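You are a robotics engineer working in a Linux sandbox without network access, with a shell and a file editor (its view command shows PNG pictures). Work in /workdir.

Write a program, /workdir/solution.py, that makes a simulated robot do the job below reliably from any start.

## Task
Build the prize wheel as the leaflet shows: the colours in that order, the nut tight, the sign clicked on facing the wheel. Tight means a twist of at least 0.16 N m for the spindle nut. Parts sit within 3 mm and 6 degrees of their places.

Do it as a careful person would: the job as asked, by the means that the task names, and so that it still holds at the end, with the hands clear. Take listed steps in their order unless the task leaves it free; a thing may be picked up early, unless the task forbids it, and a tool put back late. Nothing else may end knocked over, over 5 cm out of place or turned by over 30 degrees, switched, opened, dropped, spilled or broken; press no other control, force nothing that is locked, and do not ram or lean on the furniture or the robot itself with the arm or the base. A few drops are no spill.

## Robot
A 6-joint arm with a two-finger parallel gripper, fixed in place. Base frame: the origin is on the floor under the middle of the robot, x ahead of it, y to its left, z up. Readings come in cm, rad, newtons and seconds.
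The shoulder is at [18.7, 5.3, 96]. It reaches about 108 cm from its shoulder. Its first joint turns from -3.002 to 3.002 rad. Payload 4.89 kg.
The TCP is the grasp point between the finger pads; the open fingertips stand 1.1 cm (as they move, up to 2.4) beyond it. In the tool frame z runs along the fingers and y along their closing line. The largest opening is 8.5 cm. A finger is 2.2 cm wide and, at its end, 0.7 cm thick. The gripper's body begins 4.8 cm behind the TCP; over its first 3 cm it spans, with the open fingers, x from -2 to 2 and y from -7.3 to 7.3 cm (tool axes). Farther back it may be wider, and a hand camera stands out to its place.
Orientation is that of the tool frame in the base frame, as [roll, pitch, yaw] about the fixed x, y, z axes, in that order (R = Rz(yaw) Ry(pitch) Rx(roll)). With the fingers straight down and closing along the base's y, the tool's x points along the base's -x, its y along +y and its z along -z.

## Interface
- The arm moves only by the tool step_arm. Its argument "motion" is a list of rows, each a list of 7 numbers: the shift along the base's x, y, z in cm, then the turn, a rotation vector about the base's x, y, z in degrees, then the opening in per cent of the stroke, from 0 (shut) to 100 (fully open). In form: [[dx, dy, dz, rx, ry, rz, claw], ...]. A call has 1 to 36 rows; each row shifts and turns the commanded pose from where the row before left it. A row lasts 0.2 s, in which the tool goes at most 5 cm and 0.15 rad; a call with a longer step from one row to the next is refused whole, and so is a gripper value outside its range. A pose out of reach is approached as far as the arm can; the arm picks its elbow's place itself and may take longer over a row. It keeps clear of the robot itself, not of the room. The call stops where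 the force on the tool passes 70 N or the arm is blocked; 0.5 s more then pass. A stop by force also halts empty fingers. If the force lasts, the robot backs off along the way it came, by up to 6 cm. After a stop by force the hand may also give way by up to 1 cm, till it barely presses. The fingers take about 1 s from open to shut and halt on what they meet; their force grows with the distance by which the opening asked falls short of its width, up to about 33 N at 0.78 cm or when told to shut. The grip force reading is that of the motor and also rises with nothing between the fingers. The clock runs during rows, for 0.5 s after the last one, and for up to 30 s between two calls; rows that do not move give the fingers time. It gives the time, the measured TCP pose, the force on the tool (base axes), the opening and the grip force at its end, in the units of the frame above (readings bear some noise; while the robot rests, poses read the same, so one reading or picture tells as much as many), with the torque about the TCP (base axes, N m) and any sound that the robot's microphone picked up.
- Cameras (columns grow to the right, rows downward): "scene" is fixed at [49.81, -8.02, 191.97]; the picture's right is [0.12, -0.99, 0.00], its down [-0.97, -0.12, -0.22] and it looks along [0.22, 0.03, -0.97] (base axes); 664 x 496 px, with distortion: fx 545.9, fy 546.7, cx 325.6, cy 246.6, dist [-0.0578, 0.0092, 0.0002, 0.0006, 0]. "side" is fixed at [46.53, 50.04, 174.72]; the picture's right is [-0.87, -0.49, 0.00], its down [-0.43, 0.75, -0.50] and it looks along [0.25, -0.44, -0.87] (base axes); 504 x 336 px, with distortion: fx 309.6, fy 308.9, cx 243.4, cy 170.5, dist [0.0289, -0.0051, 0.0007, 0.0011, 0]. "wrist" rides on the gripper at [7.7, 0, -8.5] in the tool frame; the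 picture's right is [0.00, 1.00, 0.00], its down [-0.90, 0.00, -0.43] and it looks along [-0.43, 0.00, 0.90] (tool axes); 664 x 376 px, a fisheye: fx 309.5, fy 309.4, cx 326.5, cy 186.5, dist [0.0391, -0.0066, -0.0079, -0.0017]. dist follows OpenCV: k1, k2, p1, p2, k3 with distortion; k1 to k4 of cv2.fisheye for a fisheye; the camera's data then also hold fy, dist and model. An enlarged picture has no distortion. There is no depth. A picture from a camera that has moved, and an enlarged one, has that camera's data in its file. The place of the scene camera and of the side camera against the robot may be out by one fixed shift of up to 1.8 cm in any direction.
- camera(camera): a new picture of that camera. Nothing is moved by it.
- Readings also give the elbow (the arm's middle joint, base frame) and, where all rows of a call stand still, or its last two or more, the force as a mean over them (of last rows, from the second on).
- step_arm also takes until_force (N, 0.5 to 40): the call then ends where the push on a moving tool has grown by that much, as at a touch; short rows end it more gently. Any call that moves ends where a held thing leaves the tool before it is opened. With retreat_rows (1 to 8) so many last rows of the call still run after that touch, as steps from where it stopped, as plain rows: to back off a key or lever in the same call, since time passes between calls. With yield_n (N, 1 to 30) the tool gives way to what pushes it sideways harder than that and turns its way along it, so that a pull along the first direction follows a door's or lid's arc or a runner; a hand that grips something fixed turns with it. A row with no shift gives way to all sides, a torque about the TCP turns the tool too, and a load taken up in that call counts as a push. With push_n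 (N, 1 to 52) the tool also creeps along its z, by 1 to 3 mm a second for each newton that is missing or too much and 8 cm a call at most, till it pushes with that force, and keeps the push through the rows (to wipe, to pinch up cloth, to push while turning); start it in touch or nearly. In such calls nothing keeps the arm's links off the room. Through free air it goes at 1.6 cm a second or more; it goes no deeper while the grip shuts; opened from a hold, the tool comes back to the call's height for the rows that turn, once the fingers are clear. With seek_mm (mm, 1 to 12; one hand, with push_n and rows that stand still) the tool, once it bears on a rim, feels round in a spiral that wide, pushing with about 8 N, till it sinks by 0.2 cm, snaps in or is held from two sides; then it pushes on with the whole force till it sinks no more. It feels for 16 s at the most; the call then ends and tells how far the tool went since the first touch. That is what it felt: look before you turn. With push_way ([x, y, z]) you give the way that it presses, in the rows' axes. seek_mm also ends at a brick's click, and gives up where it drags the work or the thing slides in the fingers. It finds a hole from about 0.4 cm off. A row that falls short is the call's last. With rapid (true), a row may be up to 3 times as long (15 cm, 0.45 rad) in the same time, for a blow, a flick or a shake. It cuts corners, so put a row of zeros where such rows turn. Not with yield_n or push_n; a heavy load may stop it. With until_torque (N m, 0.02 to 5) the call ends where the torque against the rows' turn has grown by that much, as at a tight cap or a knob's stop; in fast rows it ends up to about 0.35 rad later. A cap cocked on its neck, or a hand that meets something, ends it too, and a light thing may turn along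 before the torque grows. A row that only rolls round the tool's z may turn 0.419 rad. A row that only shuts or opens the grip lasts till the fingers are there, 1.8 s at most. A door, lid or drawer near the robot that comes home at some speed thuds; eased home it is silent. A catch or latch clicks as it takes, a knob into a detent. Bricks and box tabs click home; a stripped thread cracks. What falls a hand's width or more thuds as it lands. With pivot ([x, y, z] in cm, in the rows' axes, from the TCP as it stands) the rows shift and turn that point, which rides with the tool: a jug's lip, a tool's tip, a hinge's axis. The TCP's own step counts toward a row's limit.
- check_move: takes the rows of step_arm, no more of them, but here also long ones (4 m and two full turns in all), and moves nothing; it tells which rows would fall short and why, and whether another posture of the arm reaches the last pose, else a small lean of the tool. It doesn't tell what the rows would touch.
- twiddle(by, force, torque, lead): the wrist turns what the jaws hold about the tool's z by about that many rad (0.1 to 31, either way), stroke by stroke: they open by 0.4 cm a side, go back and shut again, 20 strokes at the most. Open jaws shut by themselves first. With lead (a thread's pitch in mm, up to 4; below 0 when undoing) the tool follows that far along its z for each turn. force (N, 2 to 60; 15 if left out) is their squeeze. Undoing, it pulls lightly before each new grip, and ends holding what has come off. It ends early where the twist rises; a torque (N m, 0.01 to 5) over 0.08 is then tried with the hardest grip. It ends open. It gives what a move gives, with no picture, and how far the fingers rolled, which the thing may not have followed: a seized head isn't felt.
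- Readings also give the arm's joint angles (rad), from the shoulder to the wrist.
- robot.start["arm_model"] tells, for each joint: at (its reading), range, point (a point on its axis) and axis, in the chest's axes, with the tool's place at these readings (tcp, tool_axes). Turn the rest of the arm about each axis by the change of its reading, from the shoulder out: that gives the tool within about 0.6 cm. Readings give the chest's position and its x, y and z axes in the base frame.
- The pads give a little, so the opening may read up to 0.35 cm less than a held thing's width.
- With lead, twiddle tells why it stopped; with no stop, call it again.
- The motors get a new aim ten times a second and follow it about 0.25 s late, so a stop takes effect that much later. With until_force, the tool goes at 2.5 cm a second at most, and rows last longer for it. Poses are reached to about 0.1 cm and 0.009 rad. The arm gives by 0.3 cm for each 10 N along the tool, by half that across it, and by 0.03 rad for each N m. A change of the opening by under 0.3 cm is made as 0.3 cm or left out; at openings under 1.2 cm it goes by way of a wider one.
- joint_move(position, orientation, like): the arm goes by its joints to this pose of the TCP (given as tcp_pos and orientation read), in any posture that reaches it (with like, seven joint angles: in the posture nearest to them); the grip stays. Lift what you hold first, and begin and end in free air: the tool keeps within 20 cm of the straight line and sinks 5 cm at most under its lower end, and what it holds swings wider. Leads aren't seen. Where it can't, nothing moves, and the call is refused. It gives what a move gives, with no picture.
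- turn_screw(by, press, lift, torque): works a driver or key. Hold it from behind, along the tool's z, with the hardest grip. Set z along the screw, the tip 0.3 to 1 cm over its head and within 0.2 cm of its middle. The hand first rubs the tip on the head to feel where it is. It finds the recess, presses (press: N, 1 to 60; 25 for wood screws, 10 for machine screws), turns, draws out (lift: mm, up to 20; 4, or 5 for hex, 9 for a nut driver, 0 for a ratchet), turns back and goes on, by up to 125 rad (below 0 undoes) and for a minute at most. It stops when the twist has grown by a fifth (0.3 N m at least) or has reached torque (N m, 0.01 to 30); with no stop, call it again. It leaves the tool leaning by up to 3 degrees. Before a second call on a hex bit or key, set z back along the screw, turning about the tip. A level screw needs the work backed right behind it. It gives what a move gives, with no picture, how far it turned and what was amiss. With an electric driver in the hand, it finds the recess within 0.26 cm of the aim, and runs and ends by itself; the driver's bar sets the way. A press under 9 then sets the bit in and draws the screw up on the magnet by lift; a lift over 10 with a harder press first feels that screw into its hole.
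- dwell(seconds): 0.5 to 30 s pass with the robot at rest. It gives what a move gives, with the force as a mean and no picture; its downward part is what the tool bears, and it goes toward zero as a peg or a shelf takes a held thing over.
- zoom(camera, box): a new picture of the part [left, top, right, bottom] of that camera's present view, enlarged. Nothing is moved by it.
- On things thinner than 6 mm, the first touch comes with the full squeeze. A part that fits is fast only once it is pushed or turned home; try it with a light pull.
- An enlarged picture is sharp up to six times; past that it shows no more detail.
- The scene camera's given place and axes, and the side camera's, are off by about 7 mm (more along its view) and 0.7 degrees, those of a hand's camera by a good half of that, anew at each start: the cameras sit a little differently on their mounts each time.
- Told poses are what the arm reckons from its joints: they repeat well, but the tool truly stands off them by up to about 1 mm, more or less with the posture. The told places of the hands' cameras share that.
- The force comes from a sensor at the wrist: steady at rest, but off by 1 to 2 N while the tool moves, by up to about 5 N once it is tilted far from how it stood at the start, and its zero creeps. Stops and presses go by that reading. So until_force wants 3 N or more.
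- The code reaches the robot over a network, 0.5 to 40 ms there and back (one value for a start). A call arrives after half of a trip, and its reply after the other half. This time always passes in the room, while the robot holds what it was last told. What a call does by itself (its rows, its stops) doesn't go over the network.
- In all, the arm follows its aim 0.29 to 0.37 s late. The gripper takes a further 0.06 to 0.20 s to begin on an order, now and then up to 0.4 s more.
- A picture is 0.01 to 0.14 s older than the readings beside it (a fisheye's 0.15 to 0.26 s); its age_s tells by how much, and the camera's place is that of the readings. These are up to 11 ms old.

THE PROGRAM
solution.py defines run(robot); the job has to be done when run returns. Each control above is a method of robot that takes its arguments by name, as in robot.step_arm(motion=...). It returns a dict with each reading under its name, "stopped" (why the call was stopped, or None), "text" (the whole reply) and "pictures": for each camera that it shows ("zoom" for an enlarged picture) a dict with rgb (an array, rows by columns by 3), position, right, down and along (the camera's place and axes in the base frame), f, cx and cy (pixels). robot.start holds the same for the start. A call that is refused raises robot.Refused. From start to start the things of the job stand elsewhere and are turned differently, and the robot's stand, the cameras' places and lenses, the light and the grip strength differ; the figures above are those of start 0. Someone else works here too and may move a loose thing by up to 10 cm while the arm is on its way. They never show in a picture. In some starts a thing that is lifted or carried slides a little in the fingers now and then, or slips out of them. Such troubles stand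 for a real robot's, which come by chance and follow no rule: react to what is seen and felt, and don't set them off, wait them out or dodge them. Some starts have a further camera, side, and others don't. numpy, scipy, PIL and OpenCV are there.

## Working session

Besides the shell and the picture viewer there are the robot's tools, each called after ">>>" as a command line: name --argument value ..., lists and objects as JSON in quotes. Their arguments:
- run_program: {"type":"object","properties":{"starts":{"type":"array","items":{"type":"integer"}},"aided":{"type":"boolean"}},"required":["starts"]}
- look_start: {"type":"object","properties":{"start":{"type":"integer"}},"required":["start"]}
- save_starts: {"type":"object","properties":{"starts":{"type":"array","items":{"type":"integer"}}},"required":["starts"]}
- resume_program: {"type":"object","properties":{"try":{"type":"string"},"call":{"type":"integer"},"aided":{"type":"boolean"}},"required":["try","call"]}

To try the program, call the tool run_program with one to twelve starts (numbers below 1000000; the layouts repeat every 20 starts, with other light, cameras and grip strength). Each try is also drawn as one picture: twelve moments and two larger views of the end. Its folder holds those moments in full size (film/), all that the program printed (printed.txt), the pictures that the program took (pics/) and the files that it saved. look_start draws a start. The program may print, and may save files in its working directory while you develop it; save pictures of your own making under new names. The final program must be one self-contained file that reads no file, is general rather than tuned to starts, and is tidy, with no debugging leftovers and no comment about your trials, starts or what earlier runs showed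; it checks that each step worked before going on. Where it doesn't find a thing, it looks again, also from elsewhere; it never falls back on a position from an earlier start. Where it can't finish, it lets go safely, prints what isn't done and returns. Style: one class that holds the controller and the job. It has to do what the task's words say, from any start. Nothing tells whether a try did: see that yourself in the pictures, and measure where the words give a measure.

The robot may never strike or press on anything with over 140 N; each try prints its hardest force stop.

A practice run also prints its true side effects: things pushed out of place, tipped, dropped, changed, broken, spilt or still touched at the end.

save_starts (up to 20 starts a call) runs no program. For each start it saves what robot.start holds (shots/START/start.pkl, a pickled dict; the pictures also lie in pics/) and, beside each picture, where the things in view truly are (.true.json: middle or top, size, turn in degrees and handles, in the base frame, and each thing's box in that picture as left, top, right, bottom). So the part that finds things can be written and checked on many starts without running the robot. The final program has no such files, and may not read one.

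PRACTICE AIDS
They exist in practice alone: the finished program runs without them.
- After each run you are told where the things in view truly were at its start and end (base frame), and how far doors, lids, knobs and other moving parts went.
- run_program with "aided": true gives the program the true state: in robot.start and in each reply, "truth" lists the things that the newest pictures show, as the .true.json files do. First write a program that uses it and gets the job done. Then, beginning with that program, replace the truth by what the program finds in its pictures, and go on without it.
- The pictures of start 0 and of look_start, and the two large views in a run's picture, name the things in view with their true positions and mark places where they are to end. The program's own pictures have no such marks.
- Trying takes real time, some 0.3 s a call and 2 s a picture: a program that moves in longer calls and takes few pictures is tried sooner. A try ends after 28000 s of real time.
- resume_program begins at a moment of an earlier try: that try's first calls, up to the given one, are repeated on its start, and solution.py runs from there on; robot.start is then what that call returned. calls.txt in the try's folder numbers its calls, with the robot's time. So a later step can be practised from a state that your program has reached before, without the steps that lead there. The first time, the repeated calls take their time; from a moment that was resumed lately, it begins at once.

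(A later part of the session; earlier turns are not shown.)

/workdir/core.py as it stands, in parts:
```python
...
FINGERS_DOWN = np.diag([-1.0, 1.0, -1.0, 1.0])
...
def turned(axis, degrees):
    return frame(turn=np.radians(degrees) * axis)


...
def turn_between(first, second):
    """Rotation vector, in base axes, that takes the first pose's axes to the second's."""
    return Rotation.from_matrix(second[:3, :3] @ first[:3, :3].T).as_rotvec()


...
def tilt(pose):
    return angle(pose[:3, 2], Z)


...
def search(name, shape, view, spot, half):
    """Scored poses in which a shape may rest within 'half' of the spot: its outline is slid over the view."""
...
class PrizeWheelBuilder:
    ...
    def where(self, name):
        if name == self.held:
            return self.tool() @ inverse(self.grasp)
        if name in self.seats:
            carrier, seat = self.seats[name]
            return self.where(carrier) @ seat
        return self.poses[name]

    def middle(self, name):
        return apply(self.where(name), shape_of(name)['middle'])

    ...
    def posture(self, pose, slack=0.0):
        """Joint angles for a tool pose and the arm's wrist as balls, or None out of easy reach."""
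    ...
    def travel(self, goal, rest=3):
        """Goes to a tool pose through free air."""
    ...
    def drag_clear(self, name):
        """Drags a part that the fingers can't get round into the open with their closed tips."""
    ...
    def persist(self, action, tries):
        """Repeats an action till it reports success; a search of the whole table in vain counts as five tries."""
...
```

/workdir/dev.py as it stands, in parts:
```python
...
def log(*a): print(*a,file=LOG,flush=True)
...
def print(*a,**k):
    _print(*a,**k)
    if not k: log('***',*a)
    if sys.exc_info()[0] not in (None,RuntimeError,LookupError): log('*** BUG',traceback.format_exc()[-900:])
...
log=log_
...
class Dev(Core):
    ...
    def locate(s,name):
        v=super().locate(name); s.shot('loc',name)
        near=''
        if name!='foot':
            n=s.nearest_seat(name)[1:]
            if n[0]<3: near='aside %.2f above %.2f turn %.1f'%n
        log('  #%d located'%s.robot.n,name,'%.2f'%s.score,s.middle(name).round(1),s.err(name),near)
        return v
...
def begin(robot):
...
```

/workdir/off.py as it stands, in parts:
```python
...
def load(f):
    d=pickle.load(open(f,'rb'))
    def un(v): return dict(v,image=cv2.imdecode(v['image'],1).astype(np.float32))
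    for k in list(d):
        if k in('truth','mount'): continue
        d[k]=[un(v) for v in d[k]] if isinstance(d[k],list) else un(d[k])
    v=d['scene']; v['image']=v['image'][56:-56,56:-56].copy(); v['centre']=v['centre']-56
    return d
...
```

```bash
cd /workdir; cat src/70_job.py; cat dev.py; cat drop.py; cat rs.sh e22.py mk.sh
```

```text
    # ------------------------------------------------------------ the job

    def name_the_sides(self, name, views):
        """Settles which way round a part counts where its shape alone doesn't tell."""
        pose = self.where(name)
        flipped = nudged(pose, np.r_[0, 0, 0, np.pi * pose[:3, 1]], self.middle(name))
        if name in ('collar', 'arrow') and tilt(pose) > 90:
            self.put(name, flipped)
        elif name == 'cover' and abs(tilt(pose) - 90) > 45:
            self.put(name, max((pose, flipped), key=lambda side: fit(COVER_FACES, side, views, [0.02] * 4, 0.04)[1].min()))
        elif name == 'wheel' and self.nearest_seat(name)[1] > 1:
            self.put(name, pose @ turned(Z, -45 * round(heading(pose[:3, 1]) / 45)))
        elif name == 'sign' and tilt(pose) < 45:
            yaw = wrapped(heading(pose[:3, 1]) - heading(self.middle(name) - self.shoulder), 180)
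            view = self.look_at(self.middle(name), 5.5, 20, 26, yaw)
            sees_front = apply(inverse(pose), view['camera'][:3, 3])[1] < 0
            if (lettering(view, pose) > 0.04) != sees_front:
                self.put(name, pose @ turned(Z, 180))

    def nearest_seat(self, name):
        """The seat that a part is nearest to, and its distance aside, its height over it and its turn."""
        own, middle = inverse(self.where(SEATS[kind(name)][0])) @ self.where(name), shape_of(name)['middle']
        seat = min(self.seats_for(name), key=lambda seat: np.linalg.norm(turn_between(own, seat)))
        if name in ON_SPINDLE:
            seat = frame(seat[:3, 3]) @ turned(Z, heading(own[:3, 0]))
        off = apply(own, middle) - apply(seat, middle)
        return seat, np.hypot(*off[:2]), off[2], np.degrees(np.linalg.norm(turn_between(own, seat)))

    def try_seat(self, name, views):
        """Near its seat a part's edges can be mixed up with its neighbours', so the seat itself is tried too."""
        carrier, shape = SEATS[kind(name)][0], shape_of(name)
        seat, aside, above, turn = self.nearest_seat(name)
        if carrier == 'foot' and 0.2 < aside < 0.7 and abs(above) < 0.25 and turn < 5:
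            # A part that is down on the spindle shows where the foot is; the post shows how it is turned.
            own = apply(inverse(self.where('foot')), self.middle(name)) * [1, 1, 0]
            self.put('foot', self.where('foot') @ (turned(Z, heading(own) - 90) if name == 'post' else frame(own)))
        if aside < 1 and turn < 15:
            starts, others = (self.where(carrier) @ seat, self.where(name)), self.occluders(name)
            seated, found = (fit(shape, start, views, (0.05, 0.02, 0.7, 1.5), 0.06, others) for start in starts)
            if seated[1].mean() > found[1].mean() - 0.06:
                self.put(name, seated[0])

    def step(self, name):
        """Looks at a part and takes it one step nearer to its place; tells whether it was there already."""
        carrier, _, entry, _ = SEATS[kind(name)]
        views = self.locate(name)
        if carrier != 'foot' and np.linalg.norm(self.middle(name) - self.middle(carrier)) < 8:
            self.track(carrier, views)
        self.name_the_sides(name, views)
        self.try_seat(name, views)
        seat, aside, above, turn = self.nearest_seat(name)
        if np.hypot(aside, above) < 0.27 and turn < 5 and (name in self.fastened or name not in ('nut', 'sign')):
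            self.seats[name] = carrier, seat
            return True
        if name not in WEDGES and aside < 0.4 and above < entry - 0.3 and turn < 8:
            grip = self.best_grip(name, self.where(name), [(0, self.where(name))], True)[1]
            if grip is None:
                raise RuntimeError(f'there is no way to grip the {name}')
            self.grab(name, grip, views)
            self.push_home(name, seat)
        else:
            if 'wheel' in self.seats and np.linalg.norm(self.middle(name) - self.middle('wheel')) < 15:
                self.track('wheel', [self.look_at(self.middle('wheel'), 12, 27)])
            grip, goal, final = self.plan(name)
            if grip is None:
                self.drag_clear(name)
                return False
            self.grab(name, grip, views)
            self.lift()
            if not final:
                self.set_down(goal)
                return False
            self.insert(name, inverse(self.where(carrier)) @ goal)
        if name == 'nut':
            self.tighten()
        self.release()
        return False

    def true_up(self):
        """Turns the wheel by a peg till the first colour is at the pointer; tells whether it was there already."""
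        views = [self.look_at(self.middle('wheel'), 12, 27)]
        if not self.track('wheel', views):
            self.locate('foot')
            return False
        off, axle = heading(self.seats['wheel'][1][:3, 0]), self.where('wheel')[:3, 3]
        if abs(off) < 3:
            return True
        for name in sorted(self.order, key=lambda name: -np.linalg.norm(self.middle(name) - self.middle('post'))):
            grip = self.best_grip(name, self.where(name), [(0, self.where(name))], True)[1]
            if grip:
                self.grab(name, grip, views)
                self.held, start = None, self.aim
                turns = np.radians(np.linspace(0, np.clip(-off, -25, 25), 6))
                self.move([nudged(start, np.r_[0, 0, 0, turn * Z], axle) for turn in turns], pace=0.4, until_force=8)
                self.put('wheel', self.aim @ inverse(start) @ self.where('wheel'))
                self.release()
                break
        return False

    def recover(self):
        """Frees the hand after a setback."""
        self.unsure = True
        self.failed_grasps += [] if self.grasp is None else [self.grasp]
        try:
            if self.held:
                self.set_aside()
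            else:
                self.move([shifted(self.aim, 3 * Z)], pace=1)
        except Exception as trouble:
            print(f'Setback: {trouble}.')
            if self.held:
                self.press(self.aim[2, 3] - self.table, 4, 0.5)
                self.release()

    def persist(self, action, tries):
        """Repeats an action till it reports success; a search of the whole table in vain counts as five tries."""
        self.grasp, self.failed_grasps = None, []
        while tries > 0:
            try:
                if action():
                    return True
            except Exception as trouble:
                print(f'Setback: {trouble}.')
                self.recover()
                tries -= 4 * isinstance(trouble, LookupError)
            tries -= 1
        return False

    def build(self):
        """Does the job and returns what isn't done."""
        if not self.persist(self.survey, 3):
            return 'the parts and the leaflet could not be made out, so nothing is built'
        parts = ['collar', 'wheel', *self.order, 'cover', 'nut', 'post', 'arrow', 'sign']
        for done, name in enumerate(parts):
            if not self.persist(lambda: self.step(name), 14):
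                return 'not fitted: ' + ', '.join(parts[done:])
        if not self.persist(self.true_up, 10):
            return f'the wheel is not turned with {self.order[0]} at the pointer'
        return None

    def stand_clear(self):
        self.travel(turned(Z, -78) @ shifted(FINGERS_DOWN, [46, 0, self.table + 36]))
        return True


def run(robot):
    builder = PrizeWheelBuilder(robot)
    missing = builder.build()
    builder.persist(builder.stand_clear, 2)
    print(f'Not done: {missing}.' if missing else 'The prize wheel is built.')
import pickle, time, sys, traceback
TN={'prize wheel foot':'foot','spinning wheel':'wheel','bearing collar':'collar','hub cover':'cover','spindle nut':'nut','pointer post':'post','pointer arrow':'arrow','prize wheel sign':'sign',**{c+' prize wedge':c for c in WEDGES}}
np.set_printoptions(precision=2,suppress=True,linewidth=200)
LOG=open('log.txt','w')
def log(*a): print(*a,file=LOG,flush=True)
_print=print
def print(*a,**k):
    _print(*a,**k)
    if not k: log('***',*a)
    if sys.exc_info()[0] not in (None,RuntimeError,LookupError): log('*** BUG',traceback.format_exc()[-900:])
class Spy:
    def __init__(s,r): s.r=r; s.start=r.start; s.Refused=r.Refused; s.n=0; s.truth={}; s.see(r.start); s.last=r.start
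    def see(s,rep):
        for t in rep.get('truth') or []:
            if t['name'] in TN: s.truth[TN[t['name']]]=t
    def __getattr__(s,k):
        def call(**a):
            rep=getattr(s.r,k)(**a); s.n+=1; s.see(rep)
            if k not in('zoom','camera','check_move'):
                o={x:y for x,y in a.items() if x!='motion'}
                extra=' '.join(l for l in rep['text'].split('\n') if not l.startswith(STD)).replace('the force on the tool changed by as much as was asked; the commanded pose now lies on the row\'s line, as far along as the tool got','force')[:300]
                if (o and o not in({'until_force':6},{'until_force':12})) or rep['stopped'] or extra:
                    log('   #%d'%s.n,k[:4],' '.join('%s=%s'%x for x in o.items() if x[0]!='push_way'),'p',np.array(rep['tcp_pos']),'f',np.array(rep['ft_force']),'gap',rep['finger_gap'],'|',extra)
            return rep
        return call
STD=('clock','tcp_pos','orientation','ft_force','torque','finger_','joint','elbow','chest','truth','mean force')
def log_(*a): _print(*a,file=LOG,flush=True)
log=log_
Core=PrizeWheelBuilder
class Dev(Core):
    def err(s,name):
        t=s.robot.truth.get(name)
        if not t or name not in s.poses: return ''
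        return 'err %s tilt %.1f/%d'%(s.middle(name)-t['centre'],tilt(s.where(name)),t['tilt'])
    def snapshot(s,*a):
        s.view=super().snapshot(*a); return s.view
    def shot(s,tag,name,view=None):
        view=view or s.view
        im=np.clip(view['image'],0,255).astype(np.uint8).copy()
        if name in s.poses:
            for x,y in project(view,seen_edges(s.model(name),s.where(name),view,s.occluders(name))[0]): cv2.circle(im,(int(round(x)),int(round(y))),1,(255,0,255),-1)
        cv2.imwrite('d%03d_%s_%s.jpg'%(s.robot.n,tag,name.replace(' ','')),im[...,::-1])
    def refit(s,name,views,freedom,blur=0.15):
        before=s.where(name); sup=fit(s.model(name),before,views,freedom,blur,s.occluders(name))[1]
        ok=super().refit(name,views,freedom,blur); s.shot('refit',name)
        if not ok or sup[-1]<.7: log('  #%d refit'%s.robot.n,name,ok,sup,s.err(name))
        return ok
    def measure_load(s):
        name=s.held; before=s.where(name)
        try: super().measure_load()
        finally:
            s.shot('load',name); sup=[fit(shape_of(name),p,[s.view],(1e-3,)*4,0.02)[1][0] for p in (before,s.where(name))]
            log('  #%d load'%s.robot.n,name,np.array(sup),'moved',s.middle(name)-apply(before,shape_of(name)['middle']),np.degrees(turn_between(before,s.where(name))).round(1),s.err(name))
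    def track(s,name,views):
        before=s.where(name); ok=super().track(name,views); s.shot('track',name)
        sup=fit(s.model(name),s.where(name),views,(1e-3,)*4,0.02,s.occluders(name))[1]
        log('  #%d track'%s.robot.n,name,ok,sup,'moved',s.where(name)[:3,3]-before[:3,3],np.degrees(turn_between(before,s.where(name))).round(1),s.err(name))
        return ok
    def recognise(s,name,view,spot,half):
        ok=super().recognise(name,view,spot,half)
        if not ok or half>2.5: log('  #%d recognise'%s.robot.n,name,ok,spot,half,s.err(name)); s.shot('rec',name,view)
        return ok
    def hunt(s,name,views,spot,half):
        t0=time.time(); ok=super().hunt(name,views,spot,half); log('  #%d hunt'%s.robot.n,name,ok,s.err(name),'%.0fs'%(time.time()-t0)); s.shot('hunt',name,views[0]); return ok
    def settle(s,*a):
        r=super().settle(*a); s.score=r[0]; return r
    def locate(s,name):
        v=super().locate(name); s.shot('loc',name)
        near=''
        if name!='foot':
            n=s.nearest_seat(name)[1:]
            if n[0]<3: near='aside %.2f above %.2f turn %.1f'%n
        log('  #%d located'%s.robot.n,name,'%.2f'%s.score,s.middle(name).round(1),s.err(name),near)
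        return v
    def name_the_sides(s,name,views):
        t=tilt(s.where(name)); super().name_the_sides(name,views)
        if name=='cover' and abs(t-tilt(s.where(name)))>1: log('*** cover flipped',s.err(name))
        if name=='sign' and tilt(s.where(name))<45: s.shot('face',name); log('  lettering %.3f yaw %.0f true %s'%(lettering(s.view,s.where(name)),heading(s.where(name)[:3,0]),s.robot.truth.get(name,{}).get('yaw')))
    def try_seat(s,name,views):
        seat,aside,above,turn=s.nearest_seat(name)
        if aside<1:
            sup=[fit(shape_of(name),p,views,(0.05, 0.02, 0.7, 1.5),0.06,s.occluders(name))[1].mean() for p in (s.where(SEATS[kind(name)][0])@seat,s.where(name))]
        super().try_seat(name,views)
        if aside<1: log('  seat',name,np.array(sup),'before',np.array([aside,above,turn]),'after',np.array(s.nearest_seat(name)[1:]))
    def plan(s,name):
        t0=time.time(); g,goal,final=super().plan(name)
        if g is None: log('*** no grip',name,'%.0fs'%(time.time()-t0))
        elif g[0]>.8 or not final: log('  plan',name,final,'price %.2f width %.2f tool tilt %.0f -> %.0f  %.1fs'%(g[0],g[2],angle(-(s.where(name)@g[1])[:3,2],Z),angle(-(goal@g[1])[:3,2],Z),time.time()-t0),goal[:3,3])
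        return g,goal,final
    def push_home(s,name,seat):
        ok=super().push_home(name,seat); log('  #%d pushed'%s.robot.n,name,ok,'short %.2f'%s.short); return ok
    def shortfall(s,*a):
        s.short=super().shortfall(*a); return s.short
    def true_up(s):
        s.dump(); r=super().true_up(); log('#%d true_up'%s.robot.n,r,'%.1f'%heading(s.seats['wheel'][1][:3,0])); return r
    def survey(s):
        super().survey(); log('#%d survey table %.2f'%(s.robot.n,s.table),s.order)
        for n in s.robot.truth:
            if n not in s.poses: log('   missing',n)
            elif np.linalg.norm(s.middle(n)-s.robot.truth[n]['centre'])>1.2: log('   ',n,s.err(n))
        return True
    def step(s,name):
        s.dump(); log('#%d step %s t=%.0f'%(s.robot.n,name,s.reading['clock']))
        return super().step(name)
    def dump(s):
        s.lenses={k:dict(v,rgb=v['rgb'].shape) for k,v in s.robot.start['pictures'].items()}; s.last={k:v for k,v in s.reading.items() if k not in('pictures','truth')}
        pickle.dump({k:v for k,v in s.__dict__.items() if k not in('robot','reading','view','sides','rng')},open('state%03d.pkl'%s.robot.n,'wb'))
    def move(s,poses,pace=4.5,rest=2,**o):
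        r=super().move(poses,pace,rest,**o); d=s.aim[:3,3]-s.tool()[:3,3]; a=np.degrees(turn_between(s.tool(),s.aim))
        if rest>=2 and not o and (np.linalg.norm(d)>.15 or np.linalg.norm(a)>.8): log('     #%d aim-tool'%s.robot.n,d,a,len(poses))
        return r
def begin(robot):
    spy=Spy(robot)
    if 'STATE' not in globals(): return Dev(spy)
    import base64
    st=pickle.loads(base64.b64decode(STATE)); b=Dev.__new__(Dev); b.width=0; b.failed_grasps=[]; b.fastened=set(); b.unsure=False; b.sides=itertools.cycle(VIEW_PAIRS); b.__dict__.update(st)
    b.robot=spy; spy.n=CALL; spy.start=dict(robot.start,pictures={k:dict(v,rgb=np.zeros(v['rgb'],np.uint8)) for k,v in st['lenses'].items()})
    if 'tcp_pos' not in robot.start: b.reading=st['last']
    else: b.reading=robot.start
    b.survey=lambda: True
    step=b.step; b.__class__=type('Resumed',(Dev,),dict(survey=lambda s:True,step=lambda s,n: n in s.seats or Dev.step(s,n))); del b.survey
    return b
PrizeWheelBuilder=begin
import random
DROPPED=set(); CHANCE=globals().get('CHANCE',1.0)
_travel=Dev.travel
def travel(s,goal,rest=3):
    n=s.held
    if not hasattr(s,'rng'): s.rng=random.Random(int(1000*abs(s.robot.start['pictures']['scene']['position'][0])))
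    if n and n not in DROPPED:
        DROPPED.add(n)
        if s.rng.random()<(CHANCE*.35 if n in WEDGES else CHANCE):
            path=s.route(goal)
            if path:
                k=max(1,int(len(path)*s.rng.random()**.6)); s.move(path[:k],rest=0)
                log('*** DROP',n,s.middle(n).round(1),'%d/%d'%(k,len(path)))
                s.robot.step_arm(motion=[[0,0,0,0,0,0,min(100,100*(s.width+1)/8.5)]])
                s.note(s.robot.step_arm(motion=[[0,0,0,0,0,0,0]]))
                log('*** not dropped')
    return _travel(s,goal,rest)
Dev.travel=travel
#!/bin/bash
# rs.sh runs/NNN_startK CALL exp.py
cd /workdir
python3 -c "
import base64,sys
print('STATE=%r;CALL=%d'%(base64.b64encode(open('$1/state%03d.pkl'%int('$2'),'rb').read()),int('$2')))" > /tmp/state.py
./mk.sh /tmp/state.py dev.py $3
def run(robot):
    b=begin(robot); b.unsure=True
    name=[n for n in ['collar','wheel',*b.order,'cover','nut','post','arrow','sign'] if n not in b.seats][0]
    _print(name,b.persist(lambda:b.step(name),8))
#!/bin/bash
# mk.sh [extra files...] : builds solution.py from src (+ dev files)
cd /workdir
python3 - "$@" <<'PY'
import sys,glob
parts=[open(f).read().strip('\n') for f in sorted(glob.glob('src/*.py'))]
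out=''
for f,p in zip(sorted(glob.glob('src/*.py')),parts):
    out+=('' if not out else '\n\n' if p.startswith('    ') else '\n\n\n')+p
out+='\n'
open('core.py','w').write(out)
for f in sys.argv[1:]: out+='\n\n'+open(f).read()
open('solution.py','w').write(out)
PY
python3 -c "import ast;ast.parse(open('solution.py').read())" && wc -l solution.py
```

```bash
cd /workdir; cat > e25.py <<'E'
def run(robot):
    b=begin(robot); b.persist(b.survey,3)
    for name in ('arrow','nut','red','sign','cover','collar'):
        def act():
            b.locate(name); p=b.middle(name); b.drag_clear(name); q=b.middle(name); b.locate(name)
            log('*** dragged',name,'by',b.middle(name)-p,'expected',q-p,'tilt %.0f'%tilt(b.where(name))); return True
        b.persist(act,1)
E
./mk.sh dev.py e25.py; ls runs | tail -12; ls runs/040_start51/*.pkl | tail -5; ls runs/040_start55/*.pkl | tail -8
```

```text
1775 solution.py
038_start44
038_start46
038_start47
038_start48
038_start50
039_start44
039_start48
039_start50
040_start51
040_start53
040_start55
040_start62
runs/040_start51/state536.pkl
runs/040_start51/state545.pkl
runs/040_start51/state554.pkl
runs/040_start51/state563.pkl
runs/040_start51/state572.pkl
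runs/040_start55/state563.pkl
runs/040_start55/state579.pkl
runs/040_start55/state595.pkl
runs/040_start55/state611.pkl
runs/040_start55/state627.pkl
runs/040_start55/state643.pkl
runs/040_start55/state659.pkl
runs/040_start55/state675.pkl
```

>>> run_program --starts '[41]' --aided true

```text
start 41: the program ran to its end; ended at 527 s after 288 calls; force stops 0; side effects: prize wheel nut on the floor; picture: runs/041_start41/film.png
truly, at the start (base frame, cm): prize wheel foot middle [66.4, 0.4, 78.9], turned -91.0 degrees; bearing collar middle [61.7, 51.1, 75.8], turned 115.0 degrees; spinning wheel middle [63.4, 27.3, 77.4], turned -86.0 degrees; red prize wedge middle [60.2, -31.2, 77.3], turned -90.0 degrees; white prize wedge middle [68.0, -13.9, 76.4], turned 95.0 degrees; blue prize wedge middle [47.8, -24.6, 77.3], turned 36.0 degrees; yellow prize wedge middle [84.1, -38.0, 76.4], turned 142.0 degrees; green prize wedge middle [50.9, -48.1, 76.4], turned 155.0 degrees; pink prize wedge middle [70.2, -31.2, 77.3], turned -90.0 degrees; black prize wedge middle [47.0, -9.3, 76.4], turned -99.0 degrees; orange prize wedge middle [45.0, 6.3, 76.4], turned 10.0 degrees; hub cover middle [45.2, 39.5, 76.6], turned 166.0 degrees; pointer post middle [52.7, 18.2, 80.2], turned -86.0 degrees; pointer arrow middle [61.4, -39.4, 76.5], turned 89.0 degrees; spindle nut middle [65.0, 44.7, 75.7], turned 106.0 degrees; prize wheel sign middle [75.9, 41.5, 76.2], turned 2.0 degrees
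truly, at the end (base frame, cm): prize wheel foot middle [66.4, 0.4, 78.9], turned -91.0 degrees; bearing collar middle [64.5, 48.5, 75.8], turned 115.0 degrees; spinning wheel middle [63.4, 27.3, 77.4], turned -86.0 degrees; red prize wedge middle [60.2, -31.2, 77.3], turned -90.0 degrees; white prize wedge middle [68.0, -13.9, 76.4], turned 95.0 degrees; blue prize wedge middle [47.8, -24.6, 77.3], turned 36.0 degrees; yellow prize wedge middle [84.1, -38.0, 76.4], turned 142.0 degrees; green prize wedge middle [50.9, -48.1, 76.4], turned 155.0 degrees; pink prize wedge middle [70.2, -31.2, 77.3], turned -90.0 degrees; black prize wedge middle [47.0, -9.3, 76.4], turned -99.0 degrees; orange prize wedge middle [45.0, 6.3, 76.4], turned 10.0 degrees; hub cover middle [45.1, 39.7, 76.6], turned 163.0 degrees; pointer post middle [52.7, 18.2, 80.2], turned -86.0 degrees; pointer arrow middle [61.4, -39.5, 76.5], turned 89.0 degrees; spindle nut middle [67.7, 62.0, 0.7], turned -42.0 degrees; prize wheel sign middle [75.4, 41.5, 76.2], turned 8.0 degrees
```

```bash
cd /workdir; cat runs/041_start41/log.txt | cut -c1-260
```

```text
  #33 located foot 0.30 [66.4  0.4 78.9] err [-0.03  0.01 -0.05] tilt 0.1/0 
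#43 survey table 74.91 ['red', 'white', 'blue', 'yellow', 'green', 'pink', 'black', 'orange']
  #47 located arrow 0.87 [ 61.4 -39.4  76.3] err [ 0.01  0.02 -0.21] tilt 2.3/0 
   #50 step until_force=4 p [ 59.44 -40.18  79.66] f [ 0.1  1.2 -0.6] gap 0.0 | 
   #51 step until_force=3 p [ 59.45 -40.17  79.48] f [0.8 0.2 0.1] gap 0.0 | stopped in row 4: force
   #52 step push_n=4 p [ 57.87 -43.91  78.42] f [-0.1  0.8  0.3] gap 0.0 | 
  #58 hunt arrow True err [ 0.    0.07 -0.13] tilt 1.2/0 19s
  #62 located arrow 0.85 [ 61.4 -39.4  76.4] err [-0.02  0.13 -0.07] tilt 1.7/0 
*** dragged arrow by [-0.03  0.01  0.13] expected [-1.53 -3.7   0.  ] tilt 2
  #67 located nut 0.91 [65.  44.8 75.6] err [-0.01  0.06 -0.09] tilt 0.5/0 
   #70 step until_force=4 p [65.87 45.03 79.22] f [ 0.1  0.1 -0.3] gap 0.0 | 
   #71 step until_force=3 p [65.89 45.04 78.87] f [0.3 0.5 1. ] gap 0.0 | stopped in row 5: force
   #72 step push_n=4 p [68.67 47.85 78.27] f [0.8 0.4 0.7] gap 0.0 | 
   #73 step  p [68.64 47.85 82.23] f [ 0.4  0.1 -0.5] gap 0.0 | heard: thud, thud
  #78 hunt nut False err [  0.12 -14.41  74.91] tilt 0.5/180 9s
  #80 recognise nut False [67.82 47.59 75.61] 12 err [  0.12 -14.41  74.91] tilt 0.5/180
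  #84 hunt nut False err [  0.12 -14.41  74.91] tilt 0.5/180 8s
  #88 hunt nut False err [  0.12 -14.41  74.91] tilt 0.5/180 9s
   #99 step  p [ 15.73  37.86 107.78] f [-0.6 -0.1 -0.1] gap 4.28 | out of reach, approached as far as the arm can: row 5 (row 5: the arm would meet the robot's body; short by 1.0 cm and 0.017 rad)
  #101 recognise nut True [49.73 -7.47 75.66] 3 err [-18.5  -69.64  74.84] tilt 24.3/180
   #102 step  p [ 15.72  37.87 107.8 ] f [-0.8 -0.1 -0.1] gap 4.28 | out of reach, approached as far as the arm can: row 1 (row 1: the arm would meet the robot's body; short by 2.2 cm and 0.052 rad)
   #104 step  p [ 15.72  37.87 107.8 ] f [-0.8 -0.1  0. ] gap 4.28 | out of reach, approached as far as the arm can: row 1 (row 1: the arm would meet the robot's body; short by 2.1 cm and 0.052 rad)
  #105 recognise nut True [ 49.3  -10.91  75.66] 3 err [-19.39 -72.62  74.98] tilt 24.2/180
   #106 step  p [ 15.72  37.87 107.8 ] f [-0.9  0.1  0. ] gap 4.28 | out of reach, approached as far as the arm can: row 1 (row 1: the arm would meet the robot's body; short by 2.1 cm and 0.052 rad)
   #108 step  p [ 15.83  37.76 107.82] f [-0.2  0.3 -0.7] gap 4.28 | out of reach, approached as far as the arm can: row 1 (row 1: the arm would meet the robot's body; short by 2.1 cm and 0.035 rad)
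  #109 recognise nut False [38.04 11.86 75.65] 3 err [  0.12 -14.41  74.91] tilt 0.5/180
   #110 step  p [ 15.83  37.76 107.82] f [-0.5  0.3 -0.5] gap 4.28 | out of reach, approached as far as the arm can: row 1 (row 1: the arm would meet the robot's body; short by 2.1 cm and 0.052 rad)
  #111 recognise nut True [ 36.57 -12.34  75.66] 3 err [-29.09 -76.6   75.73] tilt 56.3/180
   #112 step  p [ 15.83  37.76 107.82] f [-0.5  0.3 -0.4] gap 4.28 | out of reach, approached as far as the arm can: row 1 (row 1: the arm would meet the robot's body; short by 2.2 cm and 0.052 rad)
  #113 located nut 0.67 [ 36.8 -11.5  79.2] err [-30.9  -73.45  78.51] tilt 57.4/180 
*** dragged nut by [-28.19 -56.22   3.6 ] expected [2.83 2.83 0.  ] tilt 57
   #114 step  p [ 15.83  37.76 107.82] f [-0.5  0.4 -0.6] gap 4.28 | out of reach, approached as far as the arm can: row 1 (row 1: the arm would meet the robot's body; short by 2.2 cm and 0.035 rad)
   #115 step  p [ 15.83  37.76 107.82] f [-0.4  0.3 -0.5] gap 4.28 | out of reach, approached as far as the arm can: row 1 (row 1: the arm would meet the robot's body; short by 2.2 cm and 0.035 rad)
  #116 recognise red False [ 60.21 -30.83  77.09] 2.5 err [ 0.01  0.37 -0.21] tilt 0.6/0
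   #117 step  p [ 15.83  37.76 107.82] f [-0.4  0.4 -0.4] gap 4.28 | out of reach, approached as far as the arm can: row 1 (row 1: the arm would meet the robot's body; short by 2.2 cm and 0.035 rad)
   #118 step  p [ 15.83  37.76 107.82] f [-0.6  0.4 -0.5] gap 4.28 | out of reach, approached as far as the arm can: row 1 (row 1: the arm would meet the robot's body; short by 2.2 cm and 0.035 rad)
   #120 step  p [ 15.83  37.76 107.82] f [-0.4  0.4 -0.5] gap 4.28 | out of reach, approached as far as the arm can: row 1 (row 1: the arm would meet the robot's body; short by 2.1 cm and 0.052 rad)
  #122 hunt red False err [ 0.01  0.37 -0.21] tilt 0.6/0 1s
   #123 step  p [ 15.83  37.76 107.82] f [-0.3  0.3 -0.4] gap 4.28 | out of reach, approached as far as the arm can: row 1 (row 1: the arm would meet the robot's body; short by 2.2 cm and 0.035 rad)
   #124 step  p [ 15.83  37.76 107.82] f [-0.4  0.6 -0.6] gap 4.28 | out of reach, approached as far as the arm can: row 1 (row 1: the arm would meet the robot's body; short by 2.2 cm and 0.035 rad)
  #125 recognise red False [ 60.21 -30.83  77.09] 12 err [ 0.01  0.37 -0.21] tilt 0.6/0
   #126 step  p [ 15.83  37.76 107.82] f [-0.6  0.4 -0.3] gap 4.28 | out of reach, approached as far as the arm can: row 1 (row 1: the arm would meet the robot's body; short by 2.2 cm and 0.017 rad)
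   #127 step  p [ 15.83  37.76 107.82] f [-0.5  0.5 -0.4] gap 4.28 | out of reach, approached as far as the arm can: row 1 (row 1: the arm would meet the robot's body; short by 2.2 cm and 0.017 rad)
   #129 step  p [ 15.83  37.76 107.82] f [-0.4  0.3 -0.4] gap 4.28 | out of reach, approached as far as the arm can: row 1 (row 1: the arm would meet the robot's body; short by 2.2 cm and 0.035 rad)
   #130 step  p [ 15.83  37.76 107.82] f [-0.3  0.5 -0.6] gap 4.28 | out of reach, approached as far as the arm can: row 1 (row 1: the arm would meet the robot's body; short by 2.2 cm and 0.035 rad)
  #131 hunt red False err [ 0.01  0.37 -0.21] tilt 0.6/0 1s
   #132 step  p [ 15.83  37.76 107.82] f [-0.4  0.4 -0.4] gap 4.28 | out of reach, approached as far as the arm can: row 1 (row 1: the arm would meet the robot's body; short by 2.2 cm and 0.087 rad)
   #135 step  p [ 15.83  37.76 107.82] f [-0.5  0.4 -0.4] gap 4.28 | out of reach, approached as far as the arm can: row 1 (row 1: the arm would meet the robot's body; short by 2.2 cm and 0.035 rad)
   #136 step  p [ 15.83  37.76 107.82] f [-0.5  0.4 -0.4] gap 4.28 | out of reach, approached as far as the arm can: row 1 (row 1: the arm would meet the robot's body; short by 2.2 cm and 0.035 rad)
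  #137 hunt red False err [ 0.01  0.37 -0.21] tilt 0.6/0 1s
   #148 step  p [ 14.19  38.38 109.02] f [-0.5  0.8  0. ] gap 4.28 | out of reach, approached as far as the arm can: row 4 (row 4: the arm would meet the robot's body; short by 0.6 cm and 0.017 rad)
   #149 step  p [ 14.19  38.4  109.02] f [-0.5  0.6  0.2] gap 4.28 | out of reach, approached as far as the arm can: row 1 (row 1: the arm would meet the robot's body; short by 2.2 cm and 0.035 rad)
  #150 recognise red False [ 60.21 -30.83  77.09] 3 err [ 0.01  0.37 -0.21] tilt 0.6/0
   #151 step  p [ 14.19  38.4  109.02] f [-0.5  0.8  0.2] gap 4.28 | out of reach, approached as far as the arm can: row 1 (row 1: the arm would meet the robot's body; short by 2.2 cm and 0.035 rad)
   #152 step  p [ 14.19  38.4  109.03] f [-0.7  0.6  0.1] gap 4.28 | out of reach, approached as far as the arm can: row 1 (row 1: the arm would meet the robot's body; short by 2.2 cm and 0.035 rad)
  #153 recognise red False [ 62.08 -31.72  77.13] 3 err [ 0.01  0.37 -0.21] tilt 0.6/0
   #154 step  p [ 14.19  38.4  109.03] f [-0.4  0.7  0.1] gap 4.28 | out of reach, approached as far as the arm can: row 1 (row 1: the arm would meet the robot's body; short by 2.2 cm and 0.035 rad)
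   #155 step  p [ 14.19  38.4  109.02] f [-0.6  0.6  0.1] gap 4.28 | out of reach, approached as far as the arm can: row 1 (row 1: the arm would meet the robot's body; short by 2.2 cm and 0.035 rad)
  #156 recognise red False [ 62.36 -29.52  77.13] 3 err [ 0.01  0.37 -0.21] tilt 0.6/0
   #157 step  p [ 14.19  38.4  109.03] f [-0.6  0.9  0. ] gap 4.28 | out of reach, approached as far as the arm can: row 1 (row 1: the arm would meet the robot's body; short by 2.2 cm and 0.035 rad)
   #158 step  p [ 14.19  38.4  109.03] f [-0.5  0.7  0.1] gap 4.28 | out of reach, approached as far as the arm can: row 1 (row 1: the arm would meet the robot's body; short by 2.2 cm and 0.035 rad)
  #159 recognise red False [ 70.08 -30.83  77.21] 3 err [ 0.01  0.37 -0.21] tilt 0.6/0
   #160 step  p [ 14.19  38.4  109.02] f [-0.7  0.8  0. ] gap 4.28 | out of reach, approached as far as the arm can: row 1 (row 1: the arm would meet the robot's body; short by 2.2 cm and 0.035 rad)
   #161 step  p [ 14.19  38.4  109.03] f [-0.6  0.7  0.3] gap 4.28 | out of reach, approached as far as the arm can: row 1 (row 1: the arm would meet the robot's body; short by 2.2 cm and 0.035 rad)
  #162 recognise red False [ 83.86 -37.55  76.21] 3 err [ 0.01  0.37 -0.21] tilt 0.6/0
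   #163 step  p [ 14.19  38.4  109.02] f [-0.8  0.6  0.2] gap 4.28 | out of reach, approached as far as the arm can: row 1 (row 1: the arm would meet the robot's body; short by 2.2 cm and 0.052 rad)
   #164 step  p [ 14.19  38.4  109.03] f [-0.9  0.8  0.2] gap 4.28 | out of reach, approached as far as the arm can: row 1 (row 1: the arm would meet the robot's body; short by 2.2 cm and 0.052 rad)
   #166 step  p [ 14.19  38.4  109.03] f [-0.9  0.9  0.3] gap 4.28 | out of reach, approached as far as the arm can: row 1 (row 1: the arm would meet the robot's body; short by 2.2 cm and 0.017 rad)
   #167 step  p [ 14.19  38.4  109.02] f [-0.8  0.8  0.1] gap 4.28 | out of reach, approached as far as the arm can: row 1 (row 1: the arm would meet the robot's body; short by 2.2 cm and 0.017 rad)
  #168 hunt red False err [ 0.01  0.37 -0.21] tilt 0.6/0 0s
   #169 step  p [ 14.19  38.4  109.02] f [-0.8  0.8  0.2] gap 4.28 | out of reach, approached as far as the arm can: row 1 (row 1: the arm would meet the robot's body; short by 2.2 cm and 0.035 rad)
   #170 step  p [ 14.19  38.4  109.03] f [-0.9  0.8  0. ] gap 4.28 | out of reach, approached as far as the arm can: row 1 (row 1: the arm would meet the robot's body; short by 2.2 cm and 0.035 rad)
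   #172 step  p [ 14.19  38.4  109.03] f [-0.7  1.  -0.1] gap 4.28 | out of reach, approached as far as the arm can: row 1 (row 1: the arm would meet the robot's body; short by 2.2 cm and 0.052 rad)
   #173 step  p [ 14.19  38.4  109.02] f [-0.7  0.8 -0.1] gap 4.28 | out of reach, approached as far as the arm can: row 1 (row 1: the arm would meet the robot's body; short by 2.2 cm and 0.052 rad)
  #174 hunt red False err [ 0.01  0.37 -0.21] tilt 0.6/0 0s
   #175 step  p [ 14.19  38.4  109.02] f [-0.7  0.9  0.1] gap 4.28 | out of reach, approached as far as the arm can: row 1 (row 1: the arm would meet the robot's body; short by 2.2 cm and 0.017 rad)
   #176 step  p [ 14.19  38.4  109.03] f [-0.7  0.9 -0.1] gap 4.28 | out of reach, approached as far as the arm can: row 1 (row 1: the arm would meet the robot's body; short by 2.2 cm and 0.017 rad)
   #178 step  p [ 14.19  38.4  109.02] f [-0.8  0.7  0. ] gap 4.28 | out of reach, approached as far as the arm can: row 1 (row 1: the arm would meet the robot's body; short by 2.2 cm and 0.035 rad)
   #179 step  p [ 14.19  38.4  109.03] f [-0.7  0.7  0.1] gap 4.28 | out of reach, approached as far as the arm can: row 1 (row 1: the arm would meet the robot's body; short by 2.2 cm and 0.035 rad)
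  #180 hunt red False err [ 0.01  0.37 -0.21] tilt 0.6/0 0s
   #181 step  p [ 14.19  38.4  109.02] f [-0.7  0.9  0. ] gap 4.28 | out of reach, approached as far as the arm can: row 1 (row 1: the arm would meet the robot's body; short by 2.2 cm and 0.035 rad)
   #182 step  p [ 14.19  38.4  109.03] f [-0.8  1.   0. ] gap 4.28 | out of reach, approached as far as the arm can: row 1 (row 1: the arm would meet the robot's body; short by 2.2 cm and 0.035 rad)
  #183 recognise red False [ 48.   -60.    74.91] 13 err [ 0.01  0.37 -0.21] tilt 0.6/0
   #184 step  p [ 14.19  38.4  109.02] f [-0.7  0.8 -0.1] gap 4.28 | out of reach, approached as far as the arm can: row 1 (row 1: the arm would meet the robot's body; short by 2.2 cm and 0.052 rad)
   #185 step  p [ 14.19  38.4  109.03] f [-0.6  1.  -0.1] gap 4.28 | out of reach, approached as far as the arm can: row 1 (row 1: the arm would meet the robot's body; short by 2.2 cm and 0.052 rad)
  #186 recognise red False [ 48.   -36.    74.91] 13 err [ 0.01  0.37 -0.21] tilt 0.6/0
   #187 step  p [ 14.19  38.4  109.03] f [-0.7  0.9  0.1] gap 4.28 | out of reach, approached as far as the arm can: row 1 (row 1: the arm would meet the robot's body; short by 2.2 cm and 0.052 rad)
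  #188 recognise red False [ 48.   -12.    74.91] 13 err [ 0.01  0.37 -0.21] tilt 0.6/0
   #189 step  p [ 14.29  38.39 109.03] f [-0.5  1.   0. ] gap 4.28 | out of reach, approached as far as the arm can: row 1 (row 1: the arm would meet the robot's body; short by 2.0 cm and 0.035 rad)
  #190 recognise red True [48.   12.   74.91] 13 err [-15.14  37.4   -1.16] tilt 0.3/0
   #191 step  p [ 14.29  38.39 109.03] f [-0.7  1.   0. ] gap 4.28 | out of reach, approached as far as the arm can: row 1 (row 1: the arm would meet the robot's body; short by 2.2 cm and 0.052 rad)
  #192 located red 0.59 [44.9  6.3 76.3] err [-15.27  37.52  -0.97] tilt 0.5/0 
   #194 step  p [ 14.29  38.39 109.02] f [-0.5  0.9 -0.2] gap 0.0 | out of reach, approached as far as the arm can: row 1 (row 1: the arm would meet the robot's body; short by 2.1 cm and 0.035 rad)
   #195 step until_force=4 p [ 14.28  38.39 109.02] f [-0.8  0.9  0. ] gap 0.0 | out of reach, approached as far as the arm can: row 1 (row 1: the arm would meet the robot's body; short by 0.5 cm and 0.0 rad)
   #196 step until_force=4 p [ 14.28  38.39 109.02] f [-0.6  1.1 -0.1] gap 0.0 | out of reach, approached as far as the arm can: row 1 (row 1: the arm would meet the robot's body; short by 0.5 cm and 0.0 rad)
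   #197 step until_force=4 p [ 14.29  38.39 109.02] f [-0.6  0.9  0. ] gap 0.0 | out of reach, approached as far as the arm can: row 1 (row 1: the arm would meet the robot's body; short by 0.5 cm and 0.0 rad)
   #198 step until_force=4 p [ 14.29  38.39 109.03] f [-0.6  1.1 -0.1] gap 0.0 | out of reach, approached as far as the arm can: row 1 (row 1: the arm would meet the robot's body; short by 0.5 cm and 0.0 rad)
   #199 step until_force=3 p [ 14.26  38.37 108.12] f [ 0.1  0.7 -0.3] gap 0.0 | 
   #200 step push_n=4 p [ 17.98  39.89 106.11] f [-1.   1.1  0.3] gap 0.0 | 
  #206 hunt red False err [-11.57  39.05  -0.97] tilt 0.5/0 1s
  #208 recognise red False [48.63  7.85 76.33] 12 err [-11.57  39.05  -0.97] tilt 0.5/0
  #212 hunt red False err [-11.57  39.05  -0.97] tilt 0.5/0 1s
  #216 hunt red False err [-11.57  39.05  -0.97] tilt 0.5/0 1s
  #228 recognise red True [ 60.21 -30.83  77.1 ] 3 err [ 0.01  0.05 -0.02] tilt 0.4/0
  #230 located red 0.77 [ 60.2 -31.2  77.1] err [ 0.03  0.05 -0.24] tilt 0.9/0 
*** dragged red by [ 15.29 -37.47   0.73] expected [3.7  1.53 0.  ] tilt 1
  #235 located sign 0.82 [75.9 41.6 76.1] err [-0.02  0.06 -0.07] tilt 89.2/90 
   #238 step until_force=4 p [78.78 42.09 79.17] f [-0.8  0.7 -0.3] gap 0.0 | 
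   #239 step until_force=3 p [78.84 42.09 78.81] f [-0.5  0.5 -0.1] gap 0.0 | stopped in row 6: force
   #240 step push_n=4 p [82.69 42.13 77.38] f [-4.3  0.3  6. ] gap 0.0 | 
  #246 hunt sign True err [ 0.04  0.05 -0.11] tilt 90.5/90 16s
  #250 located sign 0.85 [75.4 41.6 76.1] err [-0.01  0.08 -0.09] tilt 89.7/90 
*** dragged sign by [-0.48  0.02 -0.02] expected [4. 0. 0.] tilt 90
  #254 located cover 0.93 [45.1 39.5 76.5] err [-0.06  0.03 -0.09] tilt 13.9/14 
   #257 step until_force=4 p [46.51 39.56 80.61] f [-1.1 -0.2 -0.3] gap 0.0 | 
   #258 step until_force=3 p [46.53 39.54 80.46] f [-0.4  0.5  0.3] gap 0.0 | stopped in row 4: force
   #259 step push_n=4 p [46.51 43.56 79.37] f [-1.3  0.8 -0.4] gap 0.0 | 
  #265 hunt cover True err [ 0.07 -0.03 -0.14] tilt 14.7/14 7s
  #269 located cover 0.90 [45.1 39.7 76.4] err [ 0.02 -0.03 -0.15] tilt 13.6/14 
*** dragged cover by [-0.02  0.14 -0.06] expected [0. 4. 0.] tilt 14
  #273 located collar 0.95 [61.7 51.2 75.6] err [-0.    0.1  -0.15] tilt 0.6/0 
   #276 step until_force=4 p [62.77 51.3  79.32] f [-0.7  0.3 -0.8] gap 0.0 | 
   #277 step until_force=3 p [62.78 51.3  78.96] f [0.  0.6 0.2] gap 0.0 | stopped in row 5: force
   #278 step push_n=4 p [65.57 48.64 78.96] f [-1.6  1.4  1.8] gap 0.0 | 
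  #284 hunt collar True err [ 0.02  0.02 -0.16] tilt 0.4/0 6s
  #288 located collar 0.96 [64.5 48.5 75.7] err [-0.01  0.03 -0.1 ] tilt 0.5/0 
*** dragged collar by [ 2.79 -2.67  0.06] expected [ 2.83 -2.83  0.  ] tilt 0
```

```bash
cd /workdir; ls runs/041_start41 | head -30; sed -n 86,104p runs/041_start41/calls.txt | cut -c1-400; grep -l "robot's body" runs/*/log.txt; grep -h "out of reach" runs/0[23]*/log.txt | cut -c1-250 | head; python3 - <<'E'
import pickle
s=pickle.load(open('shots/0/start.pkl','rb')) if __import__('os').path.exists('shots/0/start.pkl') else None
print(s['arm_model'] if s else __import__('os').listdir('shots'))
E
```

```text
calls.txt
d033_loc_foot.jpg
d047_loc_arrow.jpg
d058_hunt_arrow.jpg
d062_loc_arrow.jpg
d067_loc_nut.jpg
d078_hunt_nut.jpg
d080_rec_nut.jpg
d084_hunt_nut.jpg
d088_hunt_nut.jpg
d101_rec_nut.jpg
d105_rec_nut.jpg
d109_rec_nut.jpg
d111_rec_nut.jpg
d113_loc_nut.jpg
d116_rec_red.jpg
d122_hunt_red.jpg
d125_rec_red.jpg
d131_hunt_red.jpg
d137_hunt_red.jpg
d150_rec_red.jpg
d153_rec_red.jpg
d156_rec_red.jpg
d159_rec_red.jpg
d162_rec_red.jpg
d168_hunt_red.jpg
d174_hunt_red.jpg
d180_hunt_red.jpg
d183_rec_red.jpg
d186_rec_red.jpg
86 229.3 s zoom
87 233.6 s step_arm
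88 233.7 s zoom
89 249.5 s step_arm
90 249.5 s zoom
91 249.5 s zoom
92 249.6 s zoom
93 249.6 s zoom
94 249.6 s zoom
95 249.7 s zoom
96 249.7 s zoom
97 249.8 s zoom
98 249.8 s zoom
99 255.0 s step_arm
100 255.9 s step_arm
101 255.9 s zoom
102 257.3 s step_arm
103 257.3 s zoom
104 258.5 s step_arm
runs/026_start10/log.txt
runs/041_start41/log.txt
   #73 step  p [ 13.73  39.1  109.6 ] f [-0.5  0.7  0.8] gap 0.0 | out of reach, approached as far as the arm can: row 4 (row 4: the arm would meet the robot's body; short by 1.4 cm and 0.017 rad)
   #74 step  p [ 13.71  39.11 109.6 ] f [-0.5  0.8  0.9] gap 0.0 | out of reach, approached as far as the arm can: row 1 (row 1: the arm would meet the robot's body; short by 2.2 cm and 0.035 rad)
   #76 step  p [ 13.71  39.11 109.6 ] f [-0.4  0.7  0.8] gap 0.0 | out of reach, approached as far as the arm can: row 1 (row 1: the arm would meet the robot's body; short by 2.2 cm and 0.035 rad)
   #77 step  p [ 13.72  39.11 109.6 ] f [-0.4  0.9  0.9] gap 0.0 | out of reach, approached as far as the arm can: row 1 (row 1: the arm would meet the robot's body; short by 2.2 cm and 0.035 rad)
   #79 step  p [ 13.72  39.11 109.6 ] f [-0.6  0.6  0.8] gap 0.0 | out of reach, approached as far as the arm can: row 1 (row 1: the arm would meet the robot's body; short by 2.2 cm and 0.035 rad)
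   #80 step  p [ 13.71  39.11 109.6 ] f [-0.6  0.7  0.7] gap 0.0 | out of reach, approached as far as the arm can: row 1 (row 1: the arm would meet the robot's body; short by 2.2 cm and 0.035 rad)
   #82 step  p [ 13.71  39.11 109.6 ] f [-0.4  0.9  0.9] gap 0.0 | out of reach, approached as far as the arm can: row 1 (row 1: the arm would meet the robot's body; short by 2.2 cm and 0.035 rad)
   #83 step  p [ 13.71  39.11 109.6 ] f [-0.4  0.6  0.7] gap 0.0 | out of reach, approached as far as the arm can: row 1 (row 1: the arm would meet the robot's body; short by 2.2 cm and 0.035 rad)
   #85 step  p [ 13.71  39.11 109.6 ] f [-0.6  0.7  0.9] gap 0.0 | out of reach, approached as far as the arm can: row 1 (row 1: the arm would meet the robot's body; short by 2.2 cm and 0.035 rad)
   #86 step  p [ 13.72  39.11 109.6 ] f [-0.5  0.8  0.8] gap 0.0 | out of reach, approached as far as the arm can: row 1 (row 1: the arm would meet the robot's body; short by 2.2 cm and 0.035 rad)
{'at': [-1.17705, -0.0391, 0.0, 1.75231, 1.71304, 1.5708, -1.17722], 'range': [[-2.96706, 2.96706], [-1.65806, 1.95477], [0.0, 0.0], [0.03491, 2.86234], [-1.15192, 4.76475], [-2.96706, 2.96706], [-3.05433, 3.05433]], 'point': [[6.0, 0.0, 0.0], [18.74, 5.3, 0.0], [18.74, 5.3, 0.0], [6.01, 1.8, 42.47], [20.9, -34.03, 36.9], [32.63, -29.16, 36.9], [36.46, -38.39, 26.9]], 'axis': [[0.0, 0.0, 1.0], [0.9235, 0.3837, 0.0], [0.0, 0.0, 0.0], [0.9235, 0.3837, 0.0], [-0.9235, -0.3837, 0.0], [-0.3837, 0.9235, 0.0002], [-0.0001, 0.0001, -1.0]], 'slides': [False, False, False, False, False, False, False], 'tcp': [36.46, -38.39, 12.7], 'tool_axes': [[-1.0, -0.0003, 0.0001], [-0.0003, 1.0, 0.0001], [-0.0001, 0.0001, -1.0]]}
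```

```bash
cd /workdir; cat > e26.py <<'E'
def run(robot):
    b=begin(robot)
    def rows(poses):
        out=[];aim=b.aim
        for p in poses:
            out.append([*(p[:3,3]-aim[:3,3]).tolist(),*np.degrees(turn_between(aim,p)).tolist(),100]); aim=p
        return out
    def at(bear,r,z,pitch=0,yaw=0):
        p=turned(Z,bear+yaw)@turned(Y,-pitch)@FINGERS_DOWN; p[:3,3]=[6+r*np.cos(np.radians(bear)),r*np.sin(np.radians(bear)),z]; return p
    for bear in (-90,-60,-30,0,30,45,60,75,90):
        b.travel(at(bear,55,115))
        for z in (85,100,110,125):
            for pitch,yaw in ((0,0),(-12,0),(30,0),(0,-80),(0,80)):
                rs=list(range(55,18,-2)); poses=[at(bear,r,z,pitch,yaw) for r in rs]
                t=robot.check_move(motion=rows(poses))['text']
                import re
                m=re.search(r'row (\d+)',t)
                k=int(m.group(1))-1 if m else None
                q=b.posture(poses[k],0.2) if m else None
                log(bear,z,pitch,yaw,'r',rs[k] if m else None,None if q is None else q[0].round(2),t[:130].replace('\n',' '))
E
./mk.sh dev.py e26.py
```

```text
1788 solution.py
```

>>> run_program --starts '[41]' --aided true

```text
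start 41: the program ran to its end; ended at 38 s after 190 calls; force stops 0; side effects: none; picture: runs/042_start41/film.png
truly, at the start (base frame, cm): prize wheel foot middle [66.4, 0.4, 78.9], turned -91.0 degrees; bearing collar middle [61.7, 51.1, 75.8], turned 115.0 degrees; spinning wheel middle [63.4, 27.3, 77.4], turned -86.0 degrees; red prize wedge middle [60.2, -31.2, 77.3], turned -90.0 degrees; white prize wedge middle [68.0, -13.9, 76.4], turned 95.0 degrees; blue prize wedge middle [47.8, -24.6, 77.3], turned 36.0 degrees; yellow prize wedge middle [84.1, -38.0, 76.4], turned 142.0 degrees; green prize wedge middle [50.9, -48.1, 76.4], turned 155.0 degrees; pink prize wedge middle [70.2, -31.2, 77.3], turned -90.0 degrees; black prize wedge middle [47.0, -9.3, 76.4], turned -99.0 degrees; orange prize wedge middle [45.0, 6.3, 76.4], turned 10.0 degrees; hub cover middle [45.2, 39.5, 76.6], turned 166.0 degrees; pointer post middle [52.7, 18.2, 80.2], turned -86.0 degrees; pointer arrow middle [61.4, -39.4, 76.5], turned 89.0 degrees; spindle nut middle [65.0, 44.7, 75.7], turned 106.0 degrees; prize wheel sign middle [75.9, 41.5, 76.2], turned 2.0 degrees
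truly, at the end (base frame, cm): prize wheel foot middle [66.4, 0.4, 78.9], turned -91.0 degrees; bearing collar middle [61.7, 51.1, 75.8], turned 115.0 degrees; spinning wheel middle [63.4, 27.3, 77.4], turned -86.0 degrees; red prize wedge middle [60.2, -31.2, 77.3], turned -90.0 degrees; white prize wedge middle [68.0, -13.9, 76.4], turned 95.0 degrees; blue prize wedge middle [47.8, -24.6, 77.3], turned 36.0 degrees; yellow prize wedge middle [84.1, -38.0, 76.4], turned 142.0 degrees; green prize wedge middle [50.9, -48.1, 76.4], turned 155.0 degrees; pink prize wedge middle [70.2, -31.2, 77.3], turned -90.0 degrees; black prize wedge middle [47.0, -9.3, 76.4], turned -99.0 degrees; orange prize wedge middle [45.0, 6.3, 76.4], turned 10.0 degrees; hub cover middle [45.2, 39.5, 76.6], turned 166.0 degrees; pointer post middle [52.7, 18.2, 80.2], turned -86.0 degrees; pointer arrow middle [61.4, -39.4, 76.5], turned 89.0 degrees; spindle nut middle [65.0, 44.7, 75.7], turned 106.0 degrees; prize wheel sign middle [75.9, 41.5, 76.2], turned 2.0 degrees
```

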